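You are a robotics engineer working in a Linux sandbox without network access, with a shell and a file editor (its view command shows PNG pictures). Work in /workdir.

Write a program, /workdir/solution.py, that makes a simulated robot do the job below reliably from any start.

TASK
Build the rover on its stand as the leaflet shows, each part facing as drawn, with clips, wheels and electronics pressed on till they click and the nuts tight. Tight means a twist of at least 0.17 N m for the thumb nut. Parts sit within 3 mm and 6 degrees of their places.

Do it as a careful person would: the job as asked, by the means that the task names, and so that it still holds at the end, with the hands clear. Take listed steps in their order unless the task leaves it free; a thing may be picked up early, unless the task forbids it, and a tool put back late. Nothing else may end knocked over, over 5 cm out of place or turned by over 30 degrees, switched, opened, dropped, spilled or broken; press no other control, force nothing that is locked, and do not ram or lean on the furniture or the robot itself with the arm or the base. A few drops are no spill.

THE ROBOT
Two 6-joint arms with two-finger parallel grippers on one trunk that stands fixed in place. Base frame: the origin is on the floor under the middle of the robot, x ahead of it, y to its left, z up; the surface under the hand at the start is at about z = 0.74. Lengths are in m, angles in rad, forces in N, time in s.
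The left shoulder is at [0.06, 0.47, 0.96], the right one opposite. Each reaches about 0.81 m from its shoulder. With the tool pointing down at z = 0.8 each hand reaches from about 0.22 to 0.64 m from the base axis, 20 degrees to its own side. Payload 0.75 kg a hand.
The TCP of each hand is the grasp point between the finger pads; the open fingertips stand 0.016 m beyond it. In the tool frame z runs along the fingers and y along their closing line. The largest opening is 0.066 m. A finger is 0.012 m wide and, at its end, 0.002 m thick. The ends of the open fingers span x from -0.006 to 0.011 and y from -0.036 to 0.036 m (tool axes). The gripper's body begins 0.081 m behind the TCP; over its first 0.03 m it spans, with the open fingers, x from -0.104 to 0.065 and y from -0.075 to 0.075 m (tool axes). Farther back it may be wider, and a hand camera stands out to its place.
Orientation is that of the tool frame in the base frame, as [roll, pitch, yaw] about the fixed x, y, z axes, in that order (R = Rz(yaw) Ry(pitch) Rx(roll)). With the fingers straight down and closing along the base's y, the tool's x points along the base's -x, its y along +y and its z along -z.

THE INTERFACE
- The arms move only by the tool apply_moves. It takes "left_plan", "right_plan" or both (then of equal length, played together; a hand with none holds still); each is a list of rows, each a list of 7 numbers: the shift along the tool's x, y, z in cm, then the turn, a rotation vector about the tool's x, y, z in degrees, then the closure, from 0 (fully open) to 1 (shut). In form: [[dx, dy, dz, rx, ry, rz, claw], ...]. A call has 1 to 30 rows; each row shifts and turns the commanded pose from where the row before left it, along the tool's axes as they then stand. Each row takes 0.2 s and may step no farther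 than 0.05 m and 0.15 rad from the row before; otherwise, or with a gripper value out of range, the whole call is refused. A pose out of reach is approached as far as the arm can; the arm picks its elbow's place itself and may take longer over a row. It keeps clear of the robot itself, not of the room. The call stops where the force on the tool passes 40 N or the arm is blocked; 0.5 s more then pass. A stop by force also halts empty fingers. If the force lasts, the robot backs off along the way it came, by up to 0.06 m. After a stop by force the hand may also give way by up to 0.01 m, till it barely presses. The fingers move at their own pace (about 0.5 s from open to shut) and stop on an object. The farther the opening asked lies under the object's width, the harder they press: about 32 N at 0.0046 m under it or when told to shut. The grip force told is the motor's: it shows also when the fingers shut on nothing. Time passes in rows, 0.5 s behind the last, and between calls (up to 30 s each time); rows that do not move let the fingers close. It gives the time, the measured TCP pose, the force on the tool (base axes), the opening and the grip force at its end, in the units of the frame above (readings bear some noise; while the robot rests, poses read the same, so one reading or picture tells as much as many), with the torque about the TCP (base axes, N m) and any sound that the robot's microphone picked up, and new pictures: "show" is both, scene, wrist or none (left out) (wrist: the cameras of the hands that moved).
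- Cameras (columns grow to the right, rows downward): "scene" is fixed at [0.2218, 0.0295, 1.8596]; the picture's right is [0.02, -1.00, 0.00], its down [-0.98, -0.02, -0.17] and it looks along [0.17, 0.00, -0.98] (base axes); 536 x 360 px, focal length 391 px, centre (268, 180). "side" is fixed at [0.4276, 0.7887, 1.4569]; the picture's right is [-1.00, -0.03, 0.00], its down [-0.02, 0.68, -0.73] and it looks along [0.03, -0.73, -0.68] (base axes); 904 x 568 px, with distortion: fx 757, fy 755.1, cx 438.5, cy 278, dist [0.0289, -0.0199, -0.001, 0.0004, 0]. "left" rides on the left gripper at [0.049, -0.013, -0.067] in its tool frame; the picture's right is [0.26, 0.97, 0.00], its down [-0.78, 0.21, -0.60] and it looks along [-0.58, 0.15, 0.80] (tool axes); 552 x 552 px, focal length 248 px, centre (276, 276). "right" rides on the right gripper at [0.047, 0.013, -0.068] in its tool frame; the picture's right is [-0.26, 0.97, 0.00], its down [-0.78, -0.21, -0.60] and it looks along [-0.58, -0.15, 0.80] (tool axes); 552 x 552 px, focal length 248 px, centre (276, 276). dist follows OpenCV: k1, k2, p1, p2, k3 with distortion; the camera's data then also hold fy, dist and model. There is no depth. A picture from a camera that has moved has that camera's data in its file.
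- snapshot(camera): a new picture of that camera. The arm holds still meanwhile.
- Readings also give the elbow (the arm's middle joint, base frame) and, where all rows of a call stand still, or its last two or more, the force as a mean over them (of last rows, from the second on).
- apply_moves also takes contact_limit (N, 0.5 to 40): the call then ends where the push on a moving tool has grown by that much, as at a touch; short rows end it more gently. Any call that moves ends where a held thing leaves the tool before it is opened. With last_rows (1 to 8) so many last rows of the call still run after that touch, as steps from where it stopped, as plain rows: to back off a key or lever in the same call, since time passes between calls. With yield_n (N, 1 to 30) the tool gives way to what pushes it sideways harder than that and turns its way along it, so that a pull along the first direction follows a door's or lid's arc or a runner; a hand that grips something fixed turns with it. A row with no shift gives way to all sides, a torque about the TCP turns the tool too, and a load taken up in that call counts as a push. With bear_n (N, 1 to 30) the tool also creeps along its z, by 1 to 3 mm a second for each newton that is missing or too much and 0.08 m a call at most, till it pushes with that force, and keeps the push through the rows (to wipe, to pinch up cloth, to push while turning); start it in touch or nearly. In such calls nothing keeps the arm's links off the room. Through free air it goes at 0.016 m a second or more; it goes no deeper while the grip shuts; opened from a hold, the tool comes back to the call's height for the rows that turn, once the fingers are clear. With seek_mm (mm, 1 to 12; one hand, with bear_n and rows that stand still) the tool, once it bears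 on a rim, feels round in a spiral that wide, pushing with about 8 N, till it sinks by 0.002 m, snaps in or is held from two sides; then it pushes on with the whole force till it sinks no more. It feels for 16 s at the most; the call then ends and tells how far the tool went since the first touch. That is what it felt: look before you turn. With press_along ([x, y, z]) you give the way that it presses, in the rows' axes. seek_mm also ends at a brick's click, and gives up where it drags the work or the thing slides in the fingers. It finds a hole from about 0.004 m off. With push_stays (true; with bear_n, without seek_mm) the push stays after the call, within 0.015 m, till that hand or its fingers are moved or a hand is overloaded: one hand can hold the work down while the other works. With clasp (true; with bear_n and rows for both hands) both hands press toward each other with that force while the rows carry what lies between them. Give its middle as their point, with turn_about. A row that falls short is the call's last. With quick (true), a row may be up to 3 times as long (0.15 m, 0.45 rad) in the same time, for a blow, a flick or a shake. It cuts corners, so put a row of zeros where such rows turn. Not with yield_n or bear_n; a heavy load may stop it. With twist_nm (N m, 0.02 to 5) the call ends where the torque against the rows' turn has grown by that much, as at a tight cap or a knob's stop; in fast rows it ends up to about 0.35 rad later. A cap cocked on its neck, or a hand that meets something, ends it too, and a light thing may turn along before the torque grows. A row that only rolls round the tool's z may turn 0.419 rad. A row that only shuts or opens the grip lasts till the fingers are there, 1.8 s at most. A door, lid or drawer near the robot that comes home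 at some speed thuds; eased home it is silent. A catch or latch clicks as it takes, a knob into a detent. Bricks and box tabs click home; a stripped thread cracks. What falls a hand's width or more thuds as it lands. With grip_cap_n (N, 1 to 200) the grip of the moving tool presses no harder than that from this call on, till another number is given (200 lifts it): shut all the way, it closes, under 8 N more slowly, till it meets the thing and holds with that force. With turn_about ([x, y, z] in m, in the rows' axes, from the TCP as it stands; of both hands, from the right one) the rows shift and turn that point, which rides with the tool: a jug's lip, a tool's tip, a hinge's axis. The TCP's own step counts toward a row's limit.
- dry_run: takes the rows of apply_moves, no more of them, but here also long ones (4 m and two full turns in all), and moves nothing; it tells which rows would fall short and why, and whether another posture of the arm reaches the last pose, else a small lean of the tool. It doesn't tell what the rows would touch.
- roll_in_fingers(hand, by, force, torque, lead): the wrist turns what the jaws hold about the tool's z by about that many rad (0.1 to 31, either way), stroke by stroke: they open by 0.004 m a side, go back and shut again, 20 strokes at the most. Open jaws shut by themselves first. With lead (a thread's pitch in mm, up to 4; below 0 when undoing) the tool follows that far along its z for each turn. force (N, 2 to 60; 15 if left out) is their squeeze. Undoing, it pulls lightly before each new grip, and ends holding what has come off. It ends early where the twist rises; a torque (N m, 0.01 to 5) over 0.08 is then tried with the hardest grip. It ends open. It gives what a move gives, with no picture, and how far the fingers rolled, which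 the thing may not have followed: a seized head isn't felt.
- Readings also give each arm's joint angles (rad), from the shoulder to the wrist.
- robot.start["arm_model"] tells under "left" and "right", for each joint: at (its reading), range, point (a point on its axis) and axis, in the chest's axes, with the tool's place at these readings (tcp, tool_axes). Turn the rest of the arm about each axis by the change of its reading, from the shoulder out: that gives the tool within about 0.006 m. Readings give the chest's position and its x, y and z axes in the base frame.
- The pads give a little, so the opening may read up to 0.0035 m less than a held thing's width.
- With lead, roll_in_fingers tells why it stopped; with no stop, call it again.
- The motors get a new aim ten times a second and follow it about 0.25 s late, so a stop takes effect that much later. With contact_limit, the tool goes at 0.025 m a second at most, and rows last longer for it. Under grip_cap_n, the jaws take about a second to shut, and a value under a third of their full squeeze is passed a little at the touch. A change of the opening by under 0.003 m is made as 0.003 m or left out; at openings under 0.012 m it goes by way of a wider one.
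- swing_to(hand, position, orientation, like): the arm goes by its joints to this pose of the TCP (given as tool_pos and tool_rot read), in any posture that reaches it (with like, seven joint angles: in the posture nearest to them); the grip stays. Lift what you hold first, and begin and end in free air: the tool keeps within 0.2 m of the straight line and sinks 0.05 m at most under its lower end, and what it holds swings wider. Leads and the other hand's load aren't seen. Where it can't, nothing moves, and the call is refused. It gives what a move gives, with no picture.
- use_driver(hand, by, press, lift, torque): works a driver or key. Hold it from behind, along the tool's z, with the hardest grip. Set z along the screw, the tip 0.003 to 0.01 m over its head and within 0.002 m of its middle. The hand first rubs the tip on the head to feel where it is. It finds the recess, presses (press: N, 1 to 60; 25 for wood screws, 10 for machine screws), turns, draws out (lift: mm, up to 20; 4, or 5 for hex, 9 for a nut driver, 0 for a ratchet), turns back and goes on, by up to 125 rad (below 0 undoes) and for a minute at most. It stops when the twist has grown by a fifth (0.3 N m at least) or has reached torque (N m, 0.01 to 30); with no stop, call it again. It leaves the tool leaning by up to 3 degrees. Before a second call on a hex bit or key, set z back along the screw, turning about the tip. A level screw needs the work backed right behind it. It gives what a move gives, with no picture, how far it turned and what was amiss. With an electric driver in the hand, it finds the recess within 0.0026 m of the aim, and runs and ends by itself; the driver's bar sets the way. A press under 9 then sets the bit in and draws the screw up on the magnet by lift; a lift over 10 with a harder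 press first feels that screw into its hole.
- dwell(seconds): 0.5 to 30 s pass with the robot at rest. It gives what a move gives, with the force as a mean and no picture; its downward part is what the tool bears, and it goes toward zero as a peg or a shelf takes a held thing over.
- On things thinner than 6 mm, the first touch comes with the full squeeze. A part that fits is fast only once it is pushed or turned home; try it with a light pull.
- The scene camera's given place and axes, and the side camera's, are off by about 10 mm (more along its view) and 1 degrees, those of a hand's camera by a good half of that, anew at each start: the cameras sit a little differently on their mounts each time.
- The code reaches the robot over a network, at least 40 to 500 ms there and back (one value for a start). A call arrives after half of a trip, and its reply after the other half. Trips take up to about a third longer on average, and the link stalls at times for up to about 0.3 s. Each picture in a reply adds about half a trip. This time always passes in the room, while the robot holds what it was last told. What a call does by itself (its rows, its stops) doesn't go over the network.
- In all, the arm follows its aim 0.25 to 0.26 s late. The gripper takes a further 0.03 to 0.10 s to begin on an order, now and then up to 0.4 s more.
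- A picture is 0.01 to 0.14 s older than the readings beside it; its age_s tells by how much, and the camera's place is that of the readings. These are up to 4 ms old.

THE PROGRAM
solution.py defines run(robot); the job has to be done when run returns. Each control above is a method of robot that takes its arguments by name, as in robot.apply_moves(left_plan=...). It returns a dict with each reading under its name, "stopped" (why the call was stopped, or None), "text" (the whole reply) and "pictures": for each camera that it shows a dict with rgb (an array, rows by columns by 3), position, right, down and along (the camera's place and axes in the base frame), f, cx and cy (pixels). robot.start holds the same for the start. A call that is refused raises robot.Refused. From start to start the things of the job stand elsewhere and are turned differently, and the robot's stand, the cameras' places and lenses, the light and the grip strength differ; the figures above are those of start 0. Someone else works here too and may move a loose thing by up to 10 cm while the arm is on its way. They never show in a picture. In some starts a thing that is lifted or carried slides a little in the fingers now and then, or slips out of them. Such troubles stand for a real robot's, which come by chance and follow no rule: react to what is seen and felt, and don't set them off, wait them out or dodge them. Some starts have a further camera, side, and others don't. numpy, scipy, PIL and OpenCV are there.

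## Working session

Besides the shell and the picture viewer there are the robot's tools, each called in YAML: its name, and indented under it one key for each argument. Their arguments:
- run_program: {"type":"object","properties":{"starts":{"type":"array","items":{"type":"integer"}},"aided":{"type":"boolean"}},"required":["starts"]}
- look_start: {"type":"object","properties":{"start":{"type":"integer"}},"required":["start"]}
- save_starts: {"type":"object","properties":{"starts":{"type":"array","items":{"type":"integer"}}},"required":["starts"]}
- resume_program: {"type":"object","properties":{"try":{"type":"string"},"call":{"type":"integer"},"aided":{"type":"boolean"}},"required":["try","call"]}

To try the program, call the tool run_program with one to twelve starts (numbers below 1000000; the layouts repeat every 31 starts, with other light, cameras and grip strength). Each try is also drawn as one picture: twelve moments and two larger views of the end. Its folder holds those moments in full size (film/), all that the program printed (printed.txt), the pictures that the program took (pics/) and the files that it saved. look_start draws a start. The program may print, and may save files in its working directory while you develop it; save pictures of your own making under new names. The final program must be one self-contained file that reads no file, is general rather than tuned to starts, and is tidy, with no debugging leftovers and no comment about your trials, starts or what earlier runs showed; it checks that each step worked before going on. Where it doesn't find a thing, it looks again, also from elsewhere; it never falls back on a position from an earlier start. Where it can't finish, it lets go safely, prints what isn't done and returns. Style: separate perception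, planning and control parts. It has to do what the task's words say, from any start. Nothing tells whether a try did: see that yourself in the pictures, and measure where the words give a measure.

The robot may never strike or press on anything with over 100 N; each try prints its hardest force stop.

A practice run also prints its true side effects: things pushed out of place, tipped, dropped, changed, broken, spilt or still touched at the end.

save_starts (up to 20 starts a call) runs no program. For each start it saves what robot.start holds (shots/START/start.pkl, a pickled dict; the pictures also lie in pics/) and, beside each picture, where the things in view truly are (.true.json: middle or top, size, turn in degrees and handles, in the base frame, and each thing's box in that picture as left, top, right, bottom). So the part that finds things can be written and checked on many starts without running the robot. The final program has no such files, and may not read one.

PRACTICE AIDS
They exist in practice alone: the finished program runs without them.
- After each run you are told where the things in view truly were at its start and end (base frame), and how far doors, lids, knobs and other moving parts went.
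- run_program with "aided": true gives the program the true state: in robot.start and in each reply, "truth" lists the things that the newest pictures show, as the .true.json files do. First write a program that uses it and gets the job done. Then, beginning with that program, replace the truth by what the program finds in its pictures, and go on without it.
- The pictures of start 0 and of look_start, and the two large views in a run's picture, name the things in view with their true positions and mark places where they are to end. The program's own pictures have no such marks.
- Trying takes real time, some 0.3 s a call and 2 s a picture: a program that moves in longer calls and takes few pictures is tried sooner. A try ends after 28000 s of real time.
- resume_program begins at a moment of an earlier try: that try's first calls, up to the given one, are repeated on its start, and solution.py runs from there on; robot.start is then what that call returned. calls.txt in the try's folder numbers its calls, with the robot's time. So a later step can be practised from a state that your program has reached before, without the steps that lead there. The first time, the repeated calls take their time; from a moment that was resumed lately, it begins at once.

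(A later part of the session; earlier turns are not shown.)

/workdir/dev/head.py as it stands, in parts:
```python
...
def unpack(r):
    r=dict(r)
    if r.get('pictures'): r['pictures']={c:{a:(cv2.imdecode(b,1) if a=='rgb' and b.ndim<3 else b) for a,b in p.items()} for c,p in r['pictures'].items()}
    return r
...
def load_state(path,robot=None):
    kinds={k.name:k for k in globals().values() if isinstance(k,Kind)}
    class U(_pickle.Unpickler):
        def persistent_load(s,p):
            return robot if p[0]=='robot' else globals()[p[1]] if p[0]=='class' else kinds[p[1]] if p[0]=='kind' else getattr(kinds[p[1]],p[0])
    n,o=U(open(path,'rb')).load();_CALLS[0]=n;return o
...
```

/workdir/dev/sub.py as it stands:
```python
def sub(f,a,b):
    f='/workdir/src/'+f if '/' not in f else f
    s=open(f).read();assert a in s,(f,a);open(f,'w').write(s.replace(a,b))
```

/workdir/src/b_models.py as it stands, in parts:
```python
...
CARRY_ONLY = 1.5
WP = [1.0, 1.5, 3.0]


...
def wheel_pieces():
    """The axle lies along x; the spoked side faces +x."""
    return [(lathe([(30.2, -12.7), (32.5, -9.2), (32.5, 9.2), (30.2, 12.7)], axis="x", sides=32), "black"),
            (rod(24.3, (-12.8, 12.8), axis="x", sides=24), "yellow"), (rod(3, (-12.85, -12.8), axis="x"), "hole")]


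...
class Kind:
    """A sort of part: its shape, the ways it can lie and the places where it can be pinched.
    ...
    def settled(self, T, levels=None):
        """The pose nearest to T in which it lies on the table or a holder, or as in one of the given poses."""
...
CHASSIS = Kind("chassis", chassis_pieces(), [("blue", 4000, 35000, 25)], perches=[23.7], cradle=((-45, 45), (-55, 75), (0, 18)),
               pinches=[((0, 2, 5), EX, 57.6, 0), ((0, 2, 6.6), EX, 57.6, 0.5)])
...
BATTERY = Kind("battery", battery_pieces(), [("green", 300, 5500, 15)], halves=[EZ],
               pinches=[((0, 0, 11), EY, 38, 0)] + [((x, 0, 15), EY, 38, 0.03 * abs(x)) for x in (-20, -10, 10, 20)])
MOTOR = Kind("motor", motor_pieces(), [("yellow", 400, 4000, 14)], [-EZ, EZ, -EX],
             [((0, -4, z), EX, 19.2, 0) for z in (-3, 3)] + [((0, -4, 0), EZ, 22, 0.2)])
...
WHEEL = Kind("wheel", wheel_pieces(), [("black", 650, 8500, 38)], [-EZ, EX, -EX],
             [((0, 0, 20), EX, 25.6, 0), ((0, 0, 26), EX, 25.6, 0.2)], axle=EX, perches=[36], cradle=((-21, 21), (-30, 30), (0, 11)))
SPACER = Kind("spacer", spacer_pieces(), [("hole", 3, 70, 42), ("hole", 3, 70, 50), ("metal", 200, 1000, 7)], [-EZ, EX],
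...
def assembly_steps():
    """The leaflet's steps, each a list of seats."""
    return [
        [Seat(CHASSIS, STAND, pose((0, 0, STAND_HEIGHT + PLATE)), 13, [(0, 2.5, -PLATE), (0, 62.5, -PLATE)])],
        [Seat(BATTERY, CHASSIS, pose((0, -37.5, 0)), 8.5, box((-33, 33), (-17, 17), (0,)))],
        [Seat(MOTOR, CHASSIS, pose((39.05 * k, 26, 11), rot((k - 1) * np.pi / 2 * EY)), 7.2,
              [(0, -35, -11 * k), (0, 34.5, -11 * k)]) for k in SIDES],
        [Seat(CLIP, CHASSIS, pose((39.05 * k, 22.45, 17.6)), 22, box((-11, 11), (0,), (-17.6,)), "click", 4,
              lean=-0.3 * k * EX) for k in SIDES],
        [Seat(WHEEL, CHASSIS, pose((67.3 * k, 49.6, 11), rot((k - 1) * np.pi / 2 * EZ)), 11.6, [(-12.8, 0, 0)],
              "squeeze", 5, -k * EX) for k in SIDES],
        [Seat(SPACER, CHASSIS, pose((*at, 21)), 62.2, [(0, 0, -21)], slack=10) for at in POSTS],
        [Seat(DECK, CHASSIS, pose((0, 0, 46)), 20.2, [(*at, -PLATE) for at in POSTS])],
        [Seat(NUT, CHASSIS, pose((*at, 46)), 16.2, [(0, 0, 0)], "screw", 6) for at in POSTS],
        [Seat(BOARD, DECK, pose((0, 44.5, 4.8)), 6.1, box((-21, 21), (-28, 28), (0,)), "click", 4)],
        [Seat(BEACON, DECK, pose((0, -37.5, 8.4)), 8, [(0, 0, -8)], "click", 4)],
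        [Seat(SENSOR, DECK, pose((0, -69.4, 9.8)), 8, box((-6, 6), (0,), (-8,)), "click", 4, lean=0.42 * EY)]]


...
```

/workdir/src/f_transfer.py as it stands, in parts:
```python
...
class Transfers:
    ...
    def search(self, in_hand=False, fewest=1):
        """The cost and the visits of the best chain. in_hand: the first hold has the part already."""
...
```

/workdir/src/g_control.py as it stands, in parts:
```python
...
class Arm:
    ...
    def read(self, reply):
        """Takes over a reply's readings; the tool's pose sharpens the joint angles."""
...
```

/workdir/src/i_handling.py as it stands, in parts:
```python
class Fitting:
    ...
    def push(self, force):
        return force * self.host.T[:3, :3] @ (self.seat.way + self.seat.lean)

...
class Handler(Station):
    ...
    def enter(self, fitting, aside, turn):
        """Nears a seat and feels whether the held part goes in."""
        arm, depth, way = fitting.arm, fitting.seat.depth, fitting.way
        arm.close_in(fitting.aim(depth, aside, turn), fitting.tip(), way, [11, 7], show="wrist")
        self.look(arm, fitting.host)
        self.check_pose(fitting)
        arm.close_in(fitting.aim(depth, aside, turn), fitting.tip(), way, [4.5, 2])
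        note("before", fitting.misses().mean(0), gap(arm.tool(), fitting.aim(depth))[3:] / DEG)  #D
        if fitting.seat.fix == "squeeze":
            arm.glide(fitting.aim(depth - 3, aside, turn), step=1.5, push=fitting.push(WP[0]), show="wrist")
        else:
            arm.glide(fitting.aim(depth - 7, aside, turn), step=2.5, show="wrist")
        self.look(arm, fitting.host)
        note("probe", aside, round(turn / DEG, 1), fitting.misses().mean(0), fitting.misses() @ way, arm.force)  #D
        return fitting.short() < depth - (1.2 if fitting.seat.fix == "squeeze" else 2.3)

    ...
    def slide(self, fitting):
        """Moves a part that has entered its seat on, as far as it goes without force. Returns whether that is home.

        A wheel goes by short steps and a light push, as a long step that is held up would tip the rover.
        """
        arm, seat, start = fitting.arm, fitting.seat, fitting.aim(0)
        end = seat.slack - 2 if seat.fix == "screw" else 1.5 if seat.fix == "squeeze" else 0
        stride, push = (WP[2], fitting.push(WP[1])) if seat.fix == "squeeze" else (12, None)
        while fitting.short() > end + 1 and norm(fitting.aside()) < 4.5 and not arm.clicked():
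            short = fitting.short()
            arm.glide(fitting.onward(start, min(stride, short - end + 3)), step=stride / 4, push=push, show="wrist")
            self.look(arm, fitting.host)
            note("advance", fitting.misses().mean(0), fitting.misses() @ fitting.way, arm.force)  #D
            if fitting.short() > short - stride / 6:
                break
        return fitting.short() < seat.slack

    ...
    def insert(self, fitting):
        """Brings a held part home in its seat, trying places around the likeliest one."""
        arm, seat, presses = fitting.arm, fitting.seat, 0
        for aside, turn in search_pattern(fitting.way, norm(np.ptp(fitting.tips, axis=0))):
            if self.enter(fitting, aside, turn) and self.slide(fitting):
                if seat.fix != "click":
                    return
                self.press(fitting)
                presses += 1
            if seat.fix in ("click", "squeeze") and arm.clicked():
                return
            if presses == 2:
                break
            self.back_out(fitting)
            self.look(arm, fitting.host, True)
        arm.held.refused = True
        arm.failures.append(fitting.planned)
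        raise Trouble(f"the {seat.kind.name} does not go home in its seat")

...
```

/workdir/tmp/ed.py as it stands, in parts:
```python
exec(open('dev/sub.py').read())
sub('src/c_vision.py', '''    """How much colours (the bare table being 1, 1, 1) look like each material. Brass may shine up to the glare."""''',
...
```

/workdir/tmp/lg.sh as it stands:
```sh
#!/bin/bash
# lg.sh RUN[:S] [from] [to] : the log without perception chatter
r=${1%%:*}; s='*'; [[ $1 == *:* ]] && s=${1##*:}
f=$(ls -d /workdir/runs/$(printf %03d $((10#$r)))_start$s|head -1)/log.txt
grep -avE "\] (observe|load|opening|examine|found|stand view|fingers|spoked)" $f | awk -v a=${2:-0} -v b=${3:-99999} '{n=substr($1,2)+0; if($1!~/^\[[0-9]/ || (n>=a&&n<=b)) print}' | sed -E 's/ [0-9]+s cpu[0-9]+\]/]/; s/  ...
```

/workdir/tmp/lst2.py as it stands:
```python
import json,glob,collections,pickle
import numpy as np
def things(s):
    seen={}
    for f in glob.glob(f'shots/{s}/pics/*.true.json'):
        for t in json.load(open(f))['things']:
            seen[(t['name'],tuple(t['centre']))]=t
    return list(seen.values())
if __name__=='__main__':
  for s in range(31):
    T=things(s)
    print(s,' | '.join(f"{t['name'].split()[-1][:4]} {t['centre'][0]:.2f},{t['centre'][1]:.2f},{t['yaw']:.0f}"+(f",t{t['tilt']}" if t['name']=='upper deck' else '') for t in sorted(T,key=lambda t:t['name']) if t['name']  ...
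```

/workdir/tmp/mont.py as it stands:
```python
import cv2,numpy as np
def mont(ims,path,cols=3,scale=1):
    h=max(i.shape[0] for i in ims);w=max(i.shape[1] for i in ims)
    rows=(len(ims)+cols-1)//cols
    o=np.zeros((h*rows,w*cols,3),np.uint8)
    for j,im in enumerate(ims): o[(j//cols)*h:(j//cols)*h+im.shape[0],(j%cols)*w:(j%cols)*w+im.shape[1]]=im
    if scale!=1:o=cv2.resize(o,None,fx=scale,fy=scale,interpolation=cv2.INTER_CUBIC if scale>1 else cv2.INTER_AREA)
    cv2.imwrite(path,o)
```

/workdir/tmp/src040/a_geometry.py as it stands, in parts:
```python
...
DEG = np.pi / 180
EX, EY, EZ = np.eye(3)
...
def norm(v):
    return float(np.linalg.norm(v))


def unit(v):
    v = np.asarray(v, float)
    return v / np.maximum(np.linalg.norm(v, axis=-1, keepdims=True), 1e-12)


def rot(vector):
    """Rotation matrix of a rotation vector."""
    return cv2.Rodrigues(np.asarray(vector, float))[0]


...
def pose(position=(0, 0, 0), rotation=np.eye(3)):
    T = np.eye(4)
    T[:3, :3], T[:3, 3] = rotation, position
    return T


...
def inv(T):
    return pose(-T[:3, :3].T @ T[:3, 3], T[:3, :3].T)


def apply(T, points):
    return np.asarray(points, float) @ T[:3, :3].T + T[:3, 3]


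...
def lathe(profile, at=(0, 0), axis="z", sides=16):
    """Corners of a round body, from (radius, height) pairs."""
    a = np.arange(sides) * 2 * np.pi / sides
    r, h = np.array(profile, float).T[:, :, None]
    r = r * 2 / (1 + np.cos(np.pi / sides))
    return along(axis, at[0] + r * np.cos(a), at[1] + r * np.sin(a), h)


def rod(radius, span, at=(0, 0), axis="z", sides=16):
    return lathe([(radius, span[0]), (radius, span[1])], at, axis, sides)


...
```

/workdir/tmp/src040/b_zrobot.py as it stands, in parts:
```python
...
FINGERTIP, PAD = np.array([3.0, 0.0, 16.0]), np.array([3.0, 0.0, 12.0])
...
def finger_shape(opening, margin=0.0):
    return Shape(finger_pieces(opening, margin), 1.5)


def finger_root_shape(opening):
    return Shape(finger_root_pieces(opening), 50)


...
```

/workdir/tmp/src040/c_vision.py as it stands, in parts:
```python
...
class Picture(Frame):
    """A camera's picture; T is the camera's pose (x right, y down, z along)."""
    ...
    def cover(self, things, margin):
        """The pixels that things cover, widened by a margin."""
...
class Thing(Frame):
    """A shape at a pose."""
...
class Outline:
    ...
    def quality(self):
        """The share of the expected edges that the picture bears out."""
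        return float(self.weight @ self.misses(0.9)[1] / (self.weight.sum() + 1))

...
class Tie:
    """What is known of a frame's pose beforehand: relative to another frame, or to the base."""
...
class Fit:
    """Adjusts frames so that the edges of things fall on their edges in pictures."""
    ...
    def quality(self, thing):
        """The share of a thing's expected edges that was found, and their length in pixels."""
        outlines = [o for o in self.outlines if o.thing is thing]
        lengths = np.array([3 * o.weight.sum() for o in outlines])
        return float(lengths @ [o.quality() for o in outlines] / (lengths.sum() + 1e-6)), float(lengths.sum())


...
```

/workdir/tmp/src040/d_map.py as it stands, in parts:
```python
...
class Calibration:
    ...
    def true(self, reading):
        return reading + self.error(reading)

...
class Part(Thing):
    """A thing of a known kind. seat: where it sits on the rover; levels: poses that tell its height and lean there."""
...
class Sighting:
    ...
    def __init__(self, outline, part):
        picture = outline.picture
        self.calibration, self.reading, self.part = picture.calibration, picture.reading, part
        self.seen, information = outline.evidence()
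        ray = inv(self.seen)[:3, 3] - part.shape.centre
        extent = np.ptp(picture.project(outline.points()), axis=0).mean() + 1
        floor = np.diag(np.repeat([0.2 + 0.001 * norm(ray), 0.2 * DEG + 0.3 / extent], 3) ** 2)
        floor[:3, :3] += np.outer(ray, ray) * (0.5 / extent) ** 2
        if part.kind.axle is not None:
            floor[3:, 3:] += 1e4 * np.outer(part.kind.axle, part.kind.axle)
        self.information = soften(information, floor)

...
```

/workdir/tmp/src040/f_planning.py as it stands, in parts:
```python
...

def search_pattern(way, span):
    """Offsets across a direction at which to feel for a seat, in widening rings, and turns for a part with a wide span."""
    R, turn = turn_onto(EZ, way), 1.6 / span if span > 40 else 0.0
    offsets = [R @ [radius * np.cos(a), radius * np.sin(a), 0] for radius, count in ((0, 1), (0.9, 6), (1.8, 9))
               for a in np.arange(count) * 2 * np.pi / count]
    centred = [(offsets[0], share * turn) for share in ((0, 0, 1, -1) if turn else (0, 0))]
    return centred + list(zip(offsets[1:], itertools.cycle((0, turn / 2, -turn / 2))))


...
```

```bash
cd /workdir && python3 - <<'E'
import glob,re,numpy as np
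for f in sorted(glob.glob('runs/04[01]_start*/log.txt')+glob.glob('runs/039_start*/log.txt')):
    L=open(f,errors='ignore').read().split('\n');out=[]
    for i,l in enumerate(L):
        if '] seated' in l:
            k=max(j for j in range(i) if '] plan' in L[j])
            if 'plan wheel' not in L[k]: continue
            s=max(j for j in range(i) if '] settle' in L[j])
            n=sum('] probe' in x for x in L[s:i]);pl=L[k].split('|')
            x=np.array(re.search(r'seated \[([^\]]*)',l)[1].split(),float)
            t=[re.search(r'tilt (\d+)',p)[1] for p in (pl[1],pl[-1])]
            out.append(f"{pl[-1].split()[0]} t{t[0]}>{t[1]} n{n} aside x{-x[0]:.1f} z{-x[2]:.1f} pinch{re.search(r'pinch at .([^]]*)',L[s])[1].split()}".replace("'",""))
    print(f[5:16],' | '.join(out))
E
```

```text
039_start52 l t14>5 n2 aside x-0.3 z-0.2 pinch[2.11, -0.12, 10.92] | r t5>40 n2 aside x-0.5 z1.4 pinch[3.53, 0.32, 10.69]
040_start31 l t0>15 n4 aside x0.8 z0.6 pinch[3.31, -0.27, 11.21] | l t0>10 n1 aside x-5.8 z-2.4 pinch[2.95, -0.17, 10.57]
040_start32 r t1>40 n1 aside x0.7 z1.6 pinch[3.37, 0.28, 11.43] | r t4>10 n2 aside x1.4 z0.2 pinch[3.4, 0.46, 12.28]
040_start33 l t0>40 n11 aside x-0.7 z0.5 pinch[2.54, -0.46, 11.98]
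040_start38 l t0>15 n1 aside x0.7 z0.5 pinch[2.01, 0., 10.09] | r t5>10 n1 aside x0.5 z0.7 pinch[1.96, -0.02, 9.43]
040_start44 l t0>15 n1 aside x1.2 z0.6 pinch[3.98, -0.18, 10.28] | r t5>10 n1 aside x-0.8 z1.0 pinch[2.41, 0.06, 11.53]
040_start48 r t1>40 n1 aside x0.4 z1.0 pinch[3.55, 0.12, 11.97] | r t4>10 n1 aside x1.3 z1.0 pinch[2.85, 0.22, 9.88]
040_start55 l t10>5 n2 aside x-0.6 z1.0 pinch[3.84, 0.02, 10.36] | l t4>40 n1 aside x0.8 z3.9 pinch[3.68, -0.19, 11.12]
040_start56 l t5>10 n2 aside x0.8 z1.1 pinch[2.92, -0.15, 10.91] | r t6>30 n2 aside x0.1 z0.3 pinch[4.62, -0.15, 10.99]
040_start58 l t10>5 n1 aside x-0.8 z0.4 pinch[2.63, -0.05, 10.84] | r t0>30 n3 aside x-0.7 z1.4 pinch[2.68, 0.54, 10.72]
040_start59 l t1>10 n2 aside x-0.3 z0.8 pinch[2., 0.14, 11.18] | r t0>15 n1 aside x-0.7 z-0.0 pinch[2.97, 0.25, 11.69]
040_start60 l t0>15 n4 aside x1.0 z1.7 pinch[2.94, -0.46, 10.07] | r t0>15 n1 aside x1.8 z1.2 pinch[4.04, 0.58, 10.32]
040_start61 
041_start33 l t40>40 n32 aside x-0.8 z2.4 pinch[1.89, -0.65, 10.57] | r t1>20 n8 aside x1.3 z3.4 pinch[3.4, 0.26, 11.13]
```

```bash
cd /workdir && grep -ah -A12 '"rover wheel"' shots/2/pics/*scene*.true.json | tr -d ' \n' | cut -c1-400; echo; cat > tmp/d11.py <<'E'
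exec(open('/workdir/dev/lib.py').read())
import re
def W(r,r2,w2,rh): return Kind("wheel",[(lathe([(r2, -12.7), (r, -w2), (r, w2), (r2, 12.7)], axis="x", sides=32), "black"),(rod(rh, (-12.8, 12.8), axis="x", sides=24), "yellow"), (rod(3, (-12.85, -12.8), axis="x"), "hole")],axle=EX)
V=[(32.5,30.2,9.2,24.3),(32.9,30.2,9.2,24.3),(32.5,30.7,9.2,24.3),(32.9,30.7,9.2,24.3),(32.9,30.7,9.2,24.6),(33.2,31,9.2,24.6),(32.5,30.2,10,24.3),(32.5,30.2,9.2,24.7)];K=[W(*v) for v in V];res=[[] for v in V]
for run in sorted(glob.glob('runs/040_start*'))[1:]:
    log=open(run+'/log.txt',errors='ignore').read().split('\n');want=[]
    for i,l in enumerate(log):
        if 'misfit wheel 1' in l: want.append(int(l[1:].split()[0]))
    tape={}
    with open(run+'/tape.pkl','rb') as f:
        while want:
            t=pickle.load(f)
            if t[0] in want: tape[t[0]]=t
            if t[0]>=max(want): break
    for k in want:
        T,ff,cen,hand,op,mount,things,held=load_state(f'{run}/looks/{k}.pkl');p=Picture(list(unpack(tape[k][3])['pictures'].values())[0]);p.T=T
        p.hidden=p.cover([Thing(finger_shape(op,0.7),T@inv(mount)),Thing(finger_root_shape(op),T@inv(mount))],3)
        ch=[t for t in things if t.kind is CHASSIS][0];tip=apply(T@inv(mount),PAD)
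        w=min([t for t in things if t.kind is WHEEL],key=lambda t:norm(t.T[:3,3]-tip));side=np.sign((inv(ch.T)@w.T)[0,3])
        oth=[x for x in things if x is not w]
        Fit([(p,x) for x in oth if x.kind in (CHASSIS,MOTOR,BATTERY)],[Tie(p,1,0.3*DEG)],[w]).run(3,400)
        home=ch.T@pose((67.3*side,49.6,11),rot((side-1)*np.pi/2*EZ))
        for kk,r in zip(K,res):
            t=Part(kk,home);q=Fit([(p,t)],[Tie(t,2,2*DEG)],oth).run(4,600).quality(t)[0];d=t.T[:3,3]-home[:3,3];r.append([q,*(inv(home)@t.T)[:3,3],d@unit(p.T[:3,3]-home[:3,3])])
for v,r in zip(V,res): print(v,len(r),np.mean(r,0),np.std(r,0))
E
python3 tmp/d11.py
```

```text
{"time_s":0.0,"things":[{"name":"roverchassis","centre":[0.554,0.132,0.784],"size":[0.105,0.167,0.083],"yaw":-95.0,"tilt":0,"foot_top_z":[0.743,0.826],"box":[231,108,289,148]},{"name":"upperdeck","centre":[0.569,-0.22,0.767],"size":[0.105,0.167,0.032],"yaw":-70.0,"tilt":7,"foot_top_z":[0.74,0.794],"box":[282,180,349,216]},{"name":"roverbattery","centre":[0.39,0.126,0.75],"size":[0.07,0.038,0.021],
Traceback (most recent call last):
  File "/workdir/tmp/d11.py", line 19, in <module>
    w=min([t for t in things if t.kind is WHEEL],key=lambda t:norm(t.T[:3,3]-tip));side=np.sign((inv(ch.T)@w.T)[0,3])
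ValueError: min() iterable argument is empty
```

```bash
cd /workdir && python3 - <<'E'
import json,glob
for f in glob.glob('shots/2/pics/*scene*.true.json'):
    print([t for t in json.load(open(f))['things'] if 'wheel' in t['name']][0])
E
sed -i "s/^        w=min(\[t for t in things if t.kind is WHEEL\]/        if not any(t.kind is WHEEL for t in things): continue\n&/" tmp/d11.py; python3 tmp/d11.py
```

```text
{'name': 'rover wheel', 'centre': [0.413, 0.256, 0.776], 'size': [0.065, 0.065, 0.026], 'yaw': 166.0, 'tilt': 90, 'foot_top_z': [0.743, 0.81], 'box': [195, 113, 215, 133]}
(32.5, 30.2, 9.2, 24.3) 1 [ 0.73  0.53 -0.46  0.19 -0.17] [0. 0. 0. 0. 0.]
(32.9, 30.2, 9.2, 24.3) 1 [ 0.48  0.67 -0.74  0.46 -0.16] [0. 0. 0. 0. 0.]
(32.5, 30.7, 9.2, 24.3) 1 [ 0.69  0.21 -0.69 -0.29 -0.68] [0. 0. 0. 0. 0.]
(32.9, 30.7, 9.2, 24.3) 1 [ 0.69  0.46 -1.    0.03 -0.66] [0. 0. 0. 0. 0.]
(32.9, 30.7, 9.2, 24.6) 1 [ 0.69  0.46 -1.    0.03 -0.66] [0. 0. 0. 0. 0.]
(33.2, 31, 9.2, 24.6) 1 [ 0.62 -0.07  0.23 -0.9  -0.51] [0. 0. 0. 0. 0.]
(32.5, 30.2, 10, 24.3) 1 [ 0.52  0.4  -0.34  0.39  0.06] [0. 0. 0. 0. 0.]
(32.5, 30.2, 9.2, 24.7) 1 [ 0.73  0.53 -0.46  0.19 -0.17] [0. 0. 0. 0. 0.]
```

```bash
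cd /workdir && sed -i 's/Kind("wheel",\[/Kind("wheelx",[/' tmp/d11.py; python3 tmp/d11.py
```

```text
(32.5, 30.2, 9.2, 24.3) 19 [ 0.7   0.04 -0.05  1.29  1.3 ] [0.08 0.4  0.99 1.27 1.4 ]
(32.9, 30.2, 9.2, 24.3) 19 [0.47 0.07 0.07 1.36 1.36] [0.05 0.4  1.09 1.22 1.34]
(32.5, 30.7, 9.2, 24.3) 19 [ 0.69 -0.04  0.06  0.51  0.48] [0.08 0.32 0.7  1.1  1.16]
(32.9, 30.7, 9.2, 24.3) 19 [ 0.69 -0.03  0.04  0.78  0.75] [0.08 0.42 1.09 1.25 1.38]
(32.9, 30.7, 9.2, 24.6) 19 [ 0.69 -0.06  0.04  0.83  0.81] [0.08 0.41 1.1  1.2  1.33]
(33.2, 31, 9.2, 24.6) 19 [ 0.67 -0.08  0.22  0.5   0.49] [0.07 0.43 1.13 1.24 1.33]
(32.5, 30.2, 10, 24.3) 19 [0.49 0.   0.1  1.47 1.45] [0.05 0.4  0.97 1.36 1.44]
(32.5, 30.2, 9.2, 24.7) 19 [ 0.7   0.01 -0.05  1.34  1.36] [0.08 0.4  0.99 1.24 1.36]
```

```bash
cd /workdir && python3 - <<'E'
s=open('tmp/d11.py').read()
s=s.replace("def W(r,r2,w2,rh)","def W(r,r2,w1,w2,rh)").replace("(r2, -12.7)","(r2, -w1)").replace("(r2, 12.7)","(r2, w1)").replace("(-12.8, 12.8)","(-w1-.1, w1+.1)").replace("(-12.85, -12.8)","(-w1-.15,-w1-.1)")
i=s.index('V=[');j=s.index(';K=')
s=s[:i]+"V=[(32.5,30.2,13,9.2,24.3),(32.5,30.5,13,9.2,24.3),(32.5,30.5,13,9.5,24.3),(32.5,30.5,12.85,9.4,24.3),(32.5,30.5,13,9.5,24.8),(32.5,30.5,13,9.5,24),(32.6,30.8,13,9.5,24.3),(32.5,30.8,12.7,9.2,24.3),(32.5,31.1,12.7,9.2,24.3)]"+s[j:]
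open('tmp/d11.py','w').write(s)
E
python3 tmp/d11.py; sed -n 146,182p src/c_vision.py
```

```text
(32.5, 30.2, 13, 9.2, 24.3) 19 [ 0.72  0.19 -0.09 -0.53 -0.6 ] [0.08 0.57 0.72 1.4  1.52]
(32.5, 30.5, 13, 9.2, 24.3) 19 [ 0.71  0.08 -0.07 -0.76 -0.85] [0.08 0.57 0.8  1.4  1.53]
(32.5, 30.5, 13, 9.5, 24.3) 19 [ 0.71  0.09 -0.1  -0.78 -0.86] [0.08 0.57 0.78 1.4  1.53]
(32.5, 30.5, 12.85, 9.4, 24.3) 19 [ 0.71  0.04 -0.1   0.01 -0.03] [0.08 0.51 0.76 1.4  1.52]
(32.5, 30.5, 13, 9.5, 24.8) 19 [ 0.71  0.05 -0.1  -0.74 -0.81] [0.08 0.53 0.78 1.37 1.5 ]
(32.5, 30.5, 13, 9.5, 24) 19 [ 0.71  0.12 -0.11 -0.81 -0.9 ] [0.08 0.59 0.79 1.42 1.55]
(32.6, 30.8, 13, 9.5, 24.3) 19 [ 0.7  -0.01 -0.09 -0.97 -1.08] [0.08 0.62 0.82 1.53 1.65]
(32.5, 30.8, 12.7, 9.2, 24.3) 19 [ 0.68 -0.07  0.03  0.38  0.35] [0.07 0.35 0.67 1.09 1.16]
(32.5, 31.1, 12.7, 9.2, 24.3) 19 [ 0.67 -0.17 -0.02  0.06  0.07] [0.06 0.37 0.61 1.15 1.18]
class Outline:
    """The edges of one thing that a picture should show, and where they are found in it."""

    def __init__(self, picture, thing, others=(), most=900):
        self.picture, self.thing = picture, thing
        shape, eye = thing.shape, picture.T[:3, 3]
        to_eye = apply(inv(thing.T), eye) - shape.points
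        front1, front2 = (shape.n1 * to_eye).sum(1) > 0, (shape.n2 * to_eye).sum(1) > 0
        index = np.flatnonzero((front1 != front2) | (front1 & shape.sharp))
        points = apply(thing.T, shape.points[index])
        index = index[picture.shows(picture.project(points)) & ((points - eye) @ picture.T[:3, 2] > 15)]
        thinning = max(1.0, len(index) / (2 * most))
        index = index[np.arange(0, len(index) - 0.5, thinning).astype(int)]
        points = apply(thing.T, shape.points[index])
        uv = picture.project(points)
        tangent = picture.project(points + shape.tangents[index] @ thing.T[:3, :3].T) - uv
        length = np.linalg.norm(tangent, axis=1) * shape.length[index] * thinning
        normal = unit(tangent[:, ::-1] * [1, -1])
        riders = [Thing(rider.shape, picture.T @ rider.T) for rider in picture.riders]
        hits = cast([thing] + [o for o in others if o is not thing] + riders, eye,
                    picture.rays(np.vstack([uv + 0.6 * normal, uv - 0.6 * normal])))
        distance, which, solid, material, facing = (h.reshape(2, len(index), *h.shape[1:]) for h in hits)
        depth = np.linalg.norm(points - eye, axis=1)
        own = (which == 0) & (solid == shape.owner[index])
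        slack = 0.7 + 2.5 * depth / picture.f
        seen = own.any(0) & (distance > depth - slack).all(0) & (length > 0.2)
        same = (material[0] == material[1]) & ((facing[0] * facing[1]).sum(1) > 0.85)
        step = np.ptp(np.minimum(distance, 1e4), axis=0) > 2 * slack
        keep = seen & (~same | step)
        faint = np.where(same, 0.3, np.where(material[0] == material[1], 0.6, 1.0))
        faint = faint * np.where((np.abs(points[:, 2] - TABLE_Z) < 2.5) & (material == UNKNOWN).any(0), 0.4, 1)
        self.index, self.normal, self.material = index[keep], normal[keep], material[:, keep]
        self.weight = (np.minimum(length, 4) / 3 * faint)[keep]
        self.found, self.strength = np.zeros((keep.sum(), 1, 2)), np.zeros((keep.sum(), 1))

    def points(self):
        return apply(self.thing.T, self.thing.shape.points[self.index])
```

```bash
cd /workdir && tmp/lg.sh 41 612 725 | grep -av before | cut -c1-140; grep -a "^\[66[2-7] " runs/041_start33/log.txt | grep -a "observe\|load" | cut -c1-250
```

```text
[612] plan wheel 4.2 | l w26 [579. 19. 794.] tilt 40 
[618] probe [0. 0. 0.] 0.0 [ -0.81 -11.72 1.01] [11.72] [-7.17 8.54 2.44]
[624] probe [0. 0. 0.] 0.0 [ -0.51 -11.93 1.76] [11.93] [-8.53 12.3 1.6 ]
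[630] probe [ 0.9 0. -0. ] 0.0 [ -2.15 -11.81 0.96] [11.81] [-8.15 10.92 3.09]
[636] probe [0.45 0. 0.78] 0.0 [ -1.38 -11.26 -0.55] [11.26] [-3.95 4.01 3.44]
[642] probe [-0.45 0. 0.78] -0.0 [-0.15 -9.49 -2.22] [9.49] [-7.17 9.56 1.92]
[643] advance [ 1.86 -3.07 -2.59] [3.07] [-11.43 14.57 1.56]
[644] advance [ 0.76 -2.27 -2.35] [2.27] [-9.12 12.18 2.6 ]
[644] seated [ 0.76 -2.27 -2.35]
[647] checkpoint 6
[649] overhang 0.81 -1.8
[656] reached [ 0.15 0.55 -2.07]
[656] at squeeze [ 0.15 0.55 -2.07] left 36
[657] HEARD snap
[657] squeezed [-0.25 1.57 -3.24] 49.0
[659] misfit wheel 1 0.8 [ 0.1 0.53 1.48 -1.36 -0. -0.71]
[659] checkpoint 7
[659] plan wheel 3.7 | r w26 [ 413. -376. 776.] tilt 1 | r w26 [ 579. -116. 795.] tilt 20 
[662] pinpoint wheel 0.75 1.0
[666] reached [ 0.22 0.75 -0.17]
[667] settle 0.61 [ 0.2 1.18 -0.46 0.32 -0.19 -0.2 ] pinch at [ 3.4 0.26 11.13]
[669] SLIP [ 0.33 0.42 -2.44 0.86 0.67 0.01] 0.54 0.69 1.8587541733432695
[674] probe [0. 0. 0.] 0.0 [-1.09 11.83 0.86] [11.83] [-5.25 -5.57 2.19]
[680] probe [0. 0. 0.] 0.0 [-0.68 11.97 0.89] [11.98] [-11.79 -10.39 1.94]
[686] probe [0.9 0. 0. ] 0.0 [-1.39 11.9 0.41] [11.9] [-11.96 -10.87 1.47]
[692] probe [ 0.45 0. -0.78] 0.0 [-1.11 11.9 0.92] [11.9] [-12.34 -10.96 1.12]
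[698] probe [-0.45 -0. -0.78] -0.0 [ 0.28 11.7 1.32] [11.7] [-3.62 -3.35 2.82]
[704] probe [-0.9 -0. -0. ] 0.0 [ 0.52 11.8 0.73] [11.79] [-9.29 -8.87 1.48]
[710] probe [-0.45 -0. 0.78] 0.0 [ 0.38 11.82 0.46] [11.82] [-4.07 -4.27 2.51]
[716] probe [0.45 0. 0.78] -0.0 [-1.73 9.65 -2.23] [9.66] [ 0.17 -0.72 4.01]
[717] advance [-0.94 3.42 -3.31] [3.43] [-6.02 -4.22 1.76]
[718] advance [-1.3 2.26 -3.4 ] [2.26] [-7.43 -6.11 1.99]
[718] seated [-1.3 2.26 -3.4 ]
[721] checkpoint 7
[723] overhang 0.76 -0.8
[662 1676s cpu22] observe deck :0.70(-0.2,-0.3,0.1) socke:0.58(0.2,-0.0,-0.5) board:0.60(0.5,-0.9,1.0) *wheel:0.72(0.2,0.7,-2.6) thumb:0.82(0.1,0.2,0.5) thumb:0.68(-0.2,-2.3,2.5) low [] local [ 0.08  0.56  0.26 -0.12 -1.14 -0.28]
[663 1679s cpu22] observe deck :0.65(0.3,-0.3,0.3) socke:0.54(0.5,0.1,-0.7) board:0.60(0.3,-0.4,0.3) *wheel:0.79(0.1,0.6,-1.9) thumb:0.81(0.5,0.4,0.4) thumb:0.69(0.6,-0.8,0.8) low [] local [ 0.22  0.84  0.34 -0.07 -2.24 -0.06]
```

```bash
cd /workdir && python3 - <<'E'
s=open('tmp/d11.py').read()
s=s.replace("'misfit wheel 1' in l: want.append(int(l[1:].split()[0]))","'pinpoint wheel' in l and 'plan wheel' in log[i-1]+log[i-2]: want.append(int(l[1:].split()[0]))")
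s=s.replace("        ch=[t for t in things if t.kind is CHASSIS][0];tip","        tip").replace(";side=np.sign((inv(ch.T)@w.T)[0,3])","")
s=s.replace("        Fit([(p,x) for x in oth if x.kind in (CHASSIS,MOTOR,BATTERY)],[Tie(p,1,0.3*DEG)],[w]).run(3,400)\n","")
s=s.replace("home=ch.T@pose((67.3*side,49.6,11),rot((side-1)*np.pi/2*EZ))","home=WHEEL.settled(w.T)").replace("*(inv(home)@t.T)[:3,3]","*d")
i=s.index('V=[');j=s.index(';K=')
s=s[:i]+"V=[(32.5,30.2,12.7,9.2,24.3),(32.5,30.5,12.87,9.3,24.3),(32.5,30.2,12.87,9.3,24.3),(32.5,30.5,13,9.3,24.3),(32.5,30.2,13,9.3,24.3),(32.5,30.5,13,9.3,24.7)]"+s[j:]
open('tmp/d12.py','w').write(s)
E
python3 tmp/d12.py
```

```text
(32.5, 30.2, 12.7, 9.2, 24.3) 23 [ 0.85  0.06 -0.09  1.56  1.65] [0.09 0.52 0.45 1.06 1.09]
(32.5, 30.5, 12.87, 9.3, 24.3) 23 [0.86 0.02 0.01 0.13 0.13] [0.1  0.29 0.26 1.1  1.09]
(32.5, 30.2, 12.87, 9.3, 24.3) 23 [ 0.87  0.05 -0.02  0.42  0.45] [0.09 0.3  0.25 1.09 1.1 ]
(32.5, 30.5, 13, 9.3, 24.3) 23 [ 0.87  0.02  0.08 -0.77 -0.81] [0.09 0.38 0.22 1.14 1.13]
(32.5, 30.2, 13, 9.3, 24.3) 23 [ 0.88  0.03  0.05 -0.49 -0.51] [0.09 0.28 0.2  1.14 1.13]
(32.5, 30.5, 13, 9.3, 24.7) 23 [ 0.87  0.02  0.08 -0.77 -0.81] [0.09 0.38 0.22 1.14 1.13]
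```

```bash
cd /workdir && python3 - <<'E'
exec(open('dev/sub.py').read())
M,T,C,H,J,S,D,P='src/b_models.py','src/f_transfer.py','src/g_control.py','src/i_handling.py','src/j_build.py','src/h_job.py','src/d_map.py','src/f_planning.py'
sub(M,'''    return [(lathe([(30.2, -12.7), (32.5, -9.2), (32.5, 9.2), (30.2, 12.7)], axis="x", sides=32), "black"),
            (rod(24.3, (-12.8, 12.8), axis="x", sides=24), "yellow"), (rod(3, (-12.85, -12.8), axis="x"), "hole")]''',
'''    return [(lathe([(30.35, -12.9), (32.5, -9.3), (32.5, 9.3), (30.35, 12.9)], axis="x", sides=32), "black"),
            (rod(24.3, (-13, 13), axis="x", sides=24), "yellow"), (rod(3, (-13.05, -13), axis="x"), "hole")]''')
sub(M,'11.6, [(-12.8, 0, 0)]','11.9, [(-13, 0, 0)]')
sub(M,'[((0, 0, 20), EX, 25.6, 0), ((0, 0, 26), EX, 25.6, 0.2)]','[((0, 0, 20), EX, 26, 0), ((0, 0, 26), EX, 26, 0.2)]')
sub(M,'WP = [1.0, 1.5, 3.0]\n','')
sub(H,'push=fitting.push(WP[0])','push=fitting.push(1.5)')
sub(H,'(WP[2], fitting.push(WP[1]))','(3, fitting.push(1.5))')
sub(D,'np.outer(ray, ray) * (0.5 / extent) ** 2','np.outer(ray, ray) * (0.5 / extent + 0.01 * (part.kind is WHEEL)) ** 2')
sub(P,'''def search_pattern(way, span):''','''def search_pattern(way, span, pitch):''')
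sub(P,'''    offsets = [R @ [radius * np.cos(a), radius * np.sin(a), 0] for radius, count in ((0, 1), (0.9, 6), (1.8, 9))
               for a in np.arange(count) * 2 * np.pi / count]
''','''    offsets = [R @ [np.sin(a), np.cos(a), 0] * ring * pitch for ring, count in enumerate((1, 6, 10))
               for a in np.arange(count) * 2 * np.pi / count]
    offsets.sort(key=lambda offset: round(norm(offset) - 0.3 * abs(offset[2]) - 0.1 * offset[2], 1))
''')
sub(H,'''        for aside, turn in search_pattern(fitting.way, norm(np.ptp(fitting.tips, axis=0))):''','''        for aside, turn in search_pattern(fitting.way, norm(np.ptp(fitting.tips, axis=0)), 1.5 if seat.kind is WHEEL else 0.9):''')
import glob,re,numpy as np,collections
v=collections.defaultdict(list)
for f in glob.glob('runs/040_start*/log.txt'):
    prev=''
    for l in open(f,errors='ignore'):
        if '] observe' in l and '] pinpoint' in prev:
            m=re.search(r'\*([a-z ]+):[\d.]+\(([^)]*)\)',l)
            if m: v[m[1]].append(eval(m[2]))
        prev=l
for k,x in v.items(): print(k,len(x),np.mean(x,0).round(2),np.std(x,0).round(2))
E
```

```text
upper 16 [-0.04 -0.03 -0.01] [0.13 0.11 0.4 ]
space 56 [-0.12 -0.15  0.24] [0.32 0.36 1.23]
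thumb 54 [-0.15 -0.01  1.41] [0.47 0.37 0.85]
batte 20 [ 0.02  0.02 -0.47] [0.21 0.29 0.39]
chass 18 [0.03 0.01 0.07] [0.14 0.22 0.25]
motor 44 [-0.1  -0.02  0.65] [0.28 0.34 0.48]
clip 72 [ 0.01 -0.02 -0.26] [0.18 0.24 0.39]
wheel 31 [-0.08  0.07 -1.46] [0.55 0.56 1.15]
board 15 [ 0.03 -0.03  0.28] [0.14 0.12 0.42]
beaco 16 [ 0.14 -0.46 -0.81] [0.5  0.86 0.37]
senso 54 [ 0.02 -0.   -0.33] [0.29 0.24 0.72]
```

```bash
cd /workdir && cat > tmp/probes.py <<'E'
import glob,re,sys,numpy as np,collections
v=collections.defaultdict(list);pin=collections.defaultdict(list)
for f in sorted(glob.glob(f'runs/{sys.argv[1]}_start*/log.txt')):
    n=0;kind=''
    for l in open(f,errors='ignore'):
        if '] plan ' in l: kind=' '.join(l.split('] plan ')[1].split('|')[0].split()[:-1])
        if '] settle' in l: n=0;pin[kind].append(np.array(re.search(r'pinch at \[([^\]]*)',l)[1].split(),float))
        if '] probe' in l: n+=1
        if '] seated' in l or 'does not go home' in l: v[kind].append(n if 'seated' in l else -n);n=0
for k,x in v.items(): print(k,len(x),dict(sorted(collections.Counter(x).items())),'pinch',np.mean(pin[k],0).round(1),np.std(pin[k],0).round(1))
E
python3 tmp/probes.py 040; tmp/lg.sh 40:32 1600 1740 | grep -av before| cut -c1-130 | awk 'NR<14 || NR>22' | head -40
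```

```text
chassis 12 {1: 10, 2: 2} pinch [ 3.2 -0.  11.9] [1.1 0.1 0.9]
battery 12 {1: 9, 2: 2, 5: 1} pinch [ 3.1  0.  11.2] [0.8 0.1 0.7]
motor 24 {1: 12, 2: 8, 3: 1, 5: 1, 6: 2} pinch [ 2.8 -0.  11.8] [0.7 0.3 0.7]
clip 23 {1: 23} pinch [ 3.1  0.  11.6] [0.7 0.1 0.7]
wheel 22 {-17: 1, 1: 12, 2: 5, 3: 1, 4: 2, 11: 1} pinch [ 3.1  0.  10.8] [0.8 0.3 0.8]
spacer 38 {1: 27, 2: 5, 3: 1, 4: 1, 5: 2, 6: 1, 16: 1} pinch [ 3.1 -0.  11.5] [1.  0.2 1. ]
upper deck 9 {1: 4, 2: 3, 3: 1, 4: 1} pinch [ 3.3  0.  11.2] [0.9 0.1 0.9]
thumb nut 36 {1: 29, 2: 4, 3: 1, 5: 2} pinch [ 3.  -0.1 12.1] [0.9 0.2 0.8]
board 8 {1: 5, 2: 3} pinch [ 2.8 -0.  11.9] [0.7 0.1 0.9]
beacon 9 {-17: 1, 1: 6, 3: 1, 5: 1} pinch [ 3.3  0.1 10.7] [0.9 0.2 1. ]
sensor 7 {1: 4, 2: 2, 3: 1} pinch [ 3.2  0.  11.6] [0.9 0.1 0.8]
[1600] advance [ 0.54 -0.3 -4.09] [4.09] [-7.31 -6.7 10.18]
[1606] probe [-0.52 -0.73 -0. ] 0.0 [ 0.33 -0.26 -8.62] [8.62] [-1.47 0.77 8.71]
[1612] probe [-0.9 0.09 -0. ] 0.0 [ 0.71 -0.39 -4.41] [4.42] [-1.7 -1.74 5.56]
[1613] advance [ 0.65 -0.47 -4.3 ] [4.3] [ -8.83 -10.32 8.9 ]
[1619] probe [-0.37 0.82 0. ] -0.0 [ 0.2 -0.78 -9.18] [9.18] [-1.7 2.1 10.31]
[1625] probe [0.52 0.73 0. ] 0.0 [ -1.31 -0.37 -10.67] [10.67] [-1.09 0.99 10.91]
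[1631] probe [ 0.9 -0.09 0. ] 0.0 [ -0.96 -0.27 -10.31] [10.31] [-2.23 1.6 10.64]
[1637] probe [ 0.37 -0.82 -0. ] -0.0 [ -2.88 -0.2 -11.07] [11.06] [ 4.81 9.66 12.79]
[1643] probe [-1.04 -1.47 -0.01] 0.0 [ 0.97 -0.03 -4.45] [4.45] [2.34 3.66 3.48]
[1644] advance [ 0.58 -0.25 -4.28] [4.28] [ -8.44 -10.14 7.84]
[1650] probe [-1.74 -0.45 -0.01] 0.0 [ 0.98 -0.47 -4.42] [4.42] [0.77 1.79 3.37]
[1651] advance [ 0.65 -0.5 -4.22] [4.22] [-11.22 -13.95 6.43]
[1657] probe [-1.62 0.77 -0. ] -0.0 [ 0.59 -0.5 -4.32] [4.32] [0.96 3.7 6.65]
[1698] plan beacon 8.6 | r w21 [ 368. -169. 751.] tilt 47 | r w21 [ 368. -169. 751.] tilt 47 | r w21 [494. -98. 839.] tilt 45 
[1705] pinpoint beacon 0.6 1.5
[1705] checkpoint 18
[1705] plan beacon 4.6 | r w21 [ 367. -171. 751.] tilt 47 | r w21 [494. -98. 839.] tilt 45 
[1707] pinpoint beacon 0.59 1.1
[1711] at grasp [0.27 0.25 0.19]
[1712] settle 0.48 [ 1.03 0.22 -0.9 0.17 -0.51 0.1 ] pinch at [ 3.19 0.3 10.66]
[1720] probe [0. 0. 0.] 0.0 [ 0.19 -0.79 -3.79] [3.78] [-5.44 -4.97 5.89]
[1721] advance [ 0.15 -1.02 -3.74] [3.74] [ -9.7 -10.37 10.28]
[1722] push 6 [-3.72 -4.3 3.04] [-0.11 -0. 0.31]
[1723] HEARD snap
[1723] push 9 [-1.35 -1.08 2.17] [-0.55 -0.11 -0.82]
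[1723] seated [ 0.86 -1.03 -2.93]
[1726] misfit beacon 1 0.55 [ 0.33 0.8 1.26 -0.26 -1.75 -0. ]
[1726] checkpoint 19
[1726] plan sensor 9.2 | r w42 [ 581. -441. 765.] tilt 41 | r w42 [ 368. -177. 752.] tilt 34 | r w42 [ 369. -178. 742.] tilt 46 | 
[1729] pinpoint sensor 0.61 0.5
[1733] at grasp [-0.66 0.17 0.05]
[1734] settle 0.54 [ 0.02 1.28 -0.21 0.02 -0.21 -0.16] pinch at [ 3.52 0.02 11.2 ]
```

```bash
cd /workdir && cat > tmp/shorts.py <<'E'
import glob,re,sys,numpy as np,collections
v=collections.defaultdict(list);seat=collections.defaultdict(list);bl=collections.defaultdict(list);fo=collections.defaultdict(list)
for f in sorted(sum([glob.glob(f'runs/{a}_start*/log.txt') for a in sys.argv[1:]],[])):
    kind='';last=None
    for l in open(f,errors='ignore'):
        if '] plan ' in l: kind=' '.join(l.split('] plan ')[1].split('|')[0].split()[:-1])
        if '] before' in l and last is not None: bl[kind].append(round(last,1));last=None
        if '] probe' in l or '] advance' in l: last=max(map(float,re.findall(r'\[([^\[\]]*)\]',l)[-2].split()))
        if '] push 6' in l and last is not None: v[kind].append(round(last,1));last=None
        if '] push' in l: force=int(l.split('] push ')[1].split()[0])
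        if '] seated' in l:
            if last is not None: seat[kind].append(round(last,1))
            else: fo[kind].append(force)
            last=None
for k in set(v)|set(seat): print(k,'\n  pressed from',sorted(v[k]),'forces',sorted(fo[k]),'\n  seated at',sorted(seat[k])[::max(1,len(seat[k])//12)],max(seat[k],default=0),'\n  backed out at',sorted(bl[k])[:14])
E
python3 tmp/shorts.py 040 039 | tr -d ','
```

```text
sensor 
  pressed from [1.1 1.2 1.3 1.4 1.7 2.5 2.7] forces [6 9 9 12 12 12 16] 
  seated at [] 0 
  backed out at [6.6 7.2 7.2 8.2]
upper deck 
  pressed from [] forces [] 
  seated at [0.0 0.2 0.2 0.3 0.5 0.6 0.6 0.9 1.6] 1.6 
  backed out at [3.2 4.1 4.1 4.1 4.2 4.2 4.3 4.4]
motor 
  pressed from [] forces [] 
  seated at [-0.7 -0.3 0.0 0.1 0.3 0.3 0.5 0.7 0.7 0.8 0.8 1.0] 1.3 
  backed out at [5.0 5.1 5.2 5.2 5.7 6.3 6.5 6.6 6.7 7.0 7.2 7.6 7.7 7.8]
beacon 
  pressed from [2.8 2.9 3.5 3.6 3.7 3.7 4.0 4.0] forces [6 6 6 9 9 9 9 12] 
  seated at [] 0 
  backed out at [4.1 4.2 4.2 4.3 4.3 4.3 4.3 4.6 5.0 8.6 8.8 9.0 9.2 9.2]
wheel 
  pressed from [] forces [] 
  seated at [-12.8 0.7 1.0 1.0 1.1 1.2 1.2 1.2 1.3 1.3 1.4 1.4 1.4 1.5 1.7 1.7 1.7 1.7 1.7 1.9 2.0 2.4 2.6] 2.6 
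  backed out at [7.7 7.9 8.4 8.7 8.8 9.3 9.4 9.5 9.6 9.6 9.7 9.8 9.8 9.9]
chassis 
  pressed from [] forces [] 
  seated at [-0.3 -0.3 -0.1 -0.1 -0.1 0.0 0.0 0.1 0.2 0.4 0.4 0.6] 0.6 
  backed out at [11.3 12.6]
thumb nut 
  pressed from [] forces [] 
  seated at [3.2 3.3 3.4 3.5 3.6 3.8 3.9 3.9 4.1 4.2 4.6 4.6] 4.9 
  backed out at [13.0 13.9 14.2 14.2 14.2 14.4 14.4 14.7 14.7 14.7 14.8 14.8 14.8 14.8]
clip 
  pressed from [1.0 1.1 1.3 1.4 1.5 1.6 1.6 1.7 1.8 1.8 1.9 1.9 1.9 2.0 2.0 2.0 2.1 2.1 2.2 2.7 2.7 2.9 2.9] forces [9 9 9 9 9 9 9 9 9 9 9 9 12 12 12 12 12 12 12 12 12 12 12] 
  seated at [] 0 
  backed out at []
spacer 
  pressed from [] forces [] 
  seated at [-1.2 -0.8 -0.7 -0.5 -0.3 -0.1 0.2 0.4 1.5 2.0 2.1 2.4 4.1] 6.0 
  backed out at [20.0 25.1 38.7 48.5 60.1 60.3 61.3 61.3 61.6 61.6 61.8 61.9 62.0 62.1]
board 
  pressed from [1.1 1.2 1.2 1.3 1.4 1.5 1.6 1.6 1.8] forces [9 9 12 12 12 12 12 25] 
  seated at [] 0 
  backed out at [5.5 6.0]
battery 
  pressed from [] forces [] 
  seated at [0.8 0.8 0.8 0.8 0.8 0.8 0.9 0.9 1.0 1.1 1.3 1.6] 1.6 
  backed out at [9.7 9.7 9.8 9.8 9.9 10.0]
```

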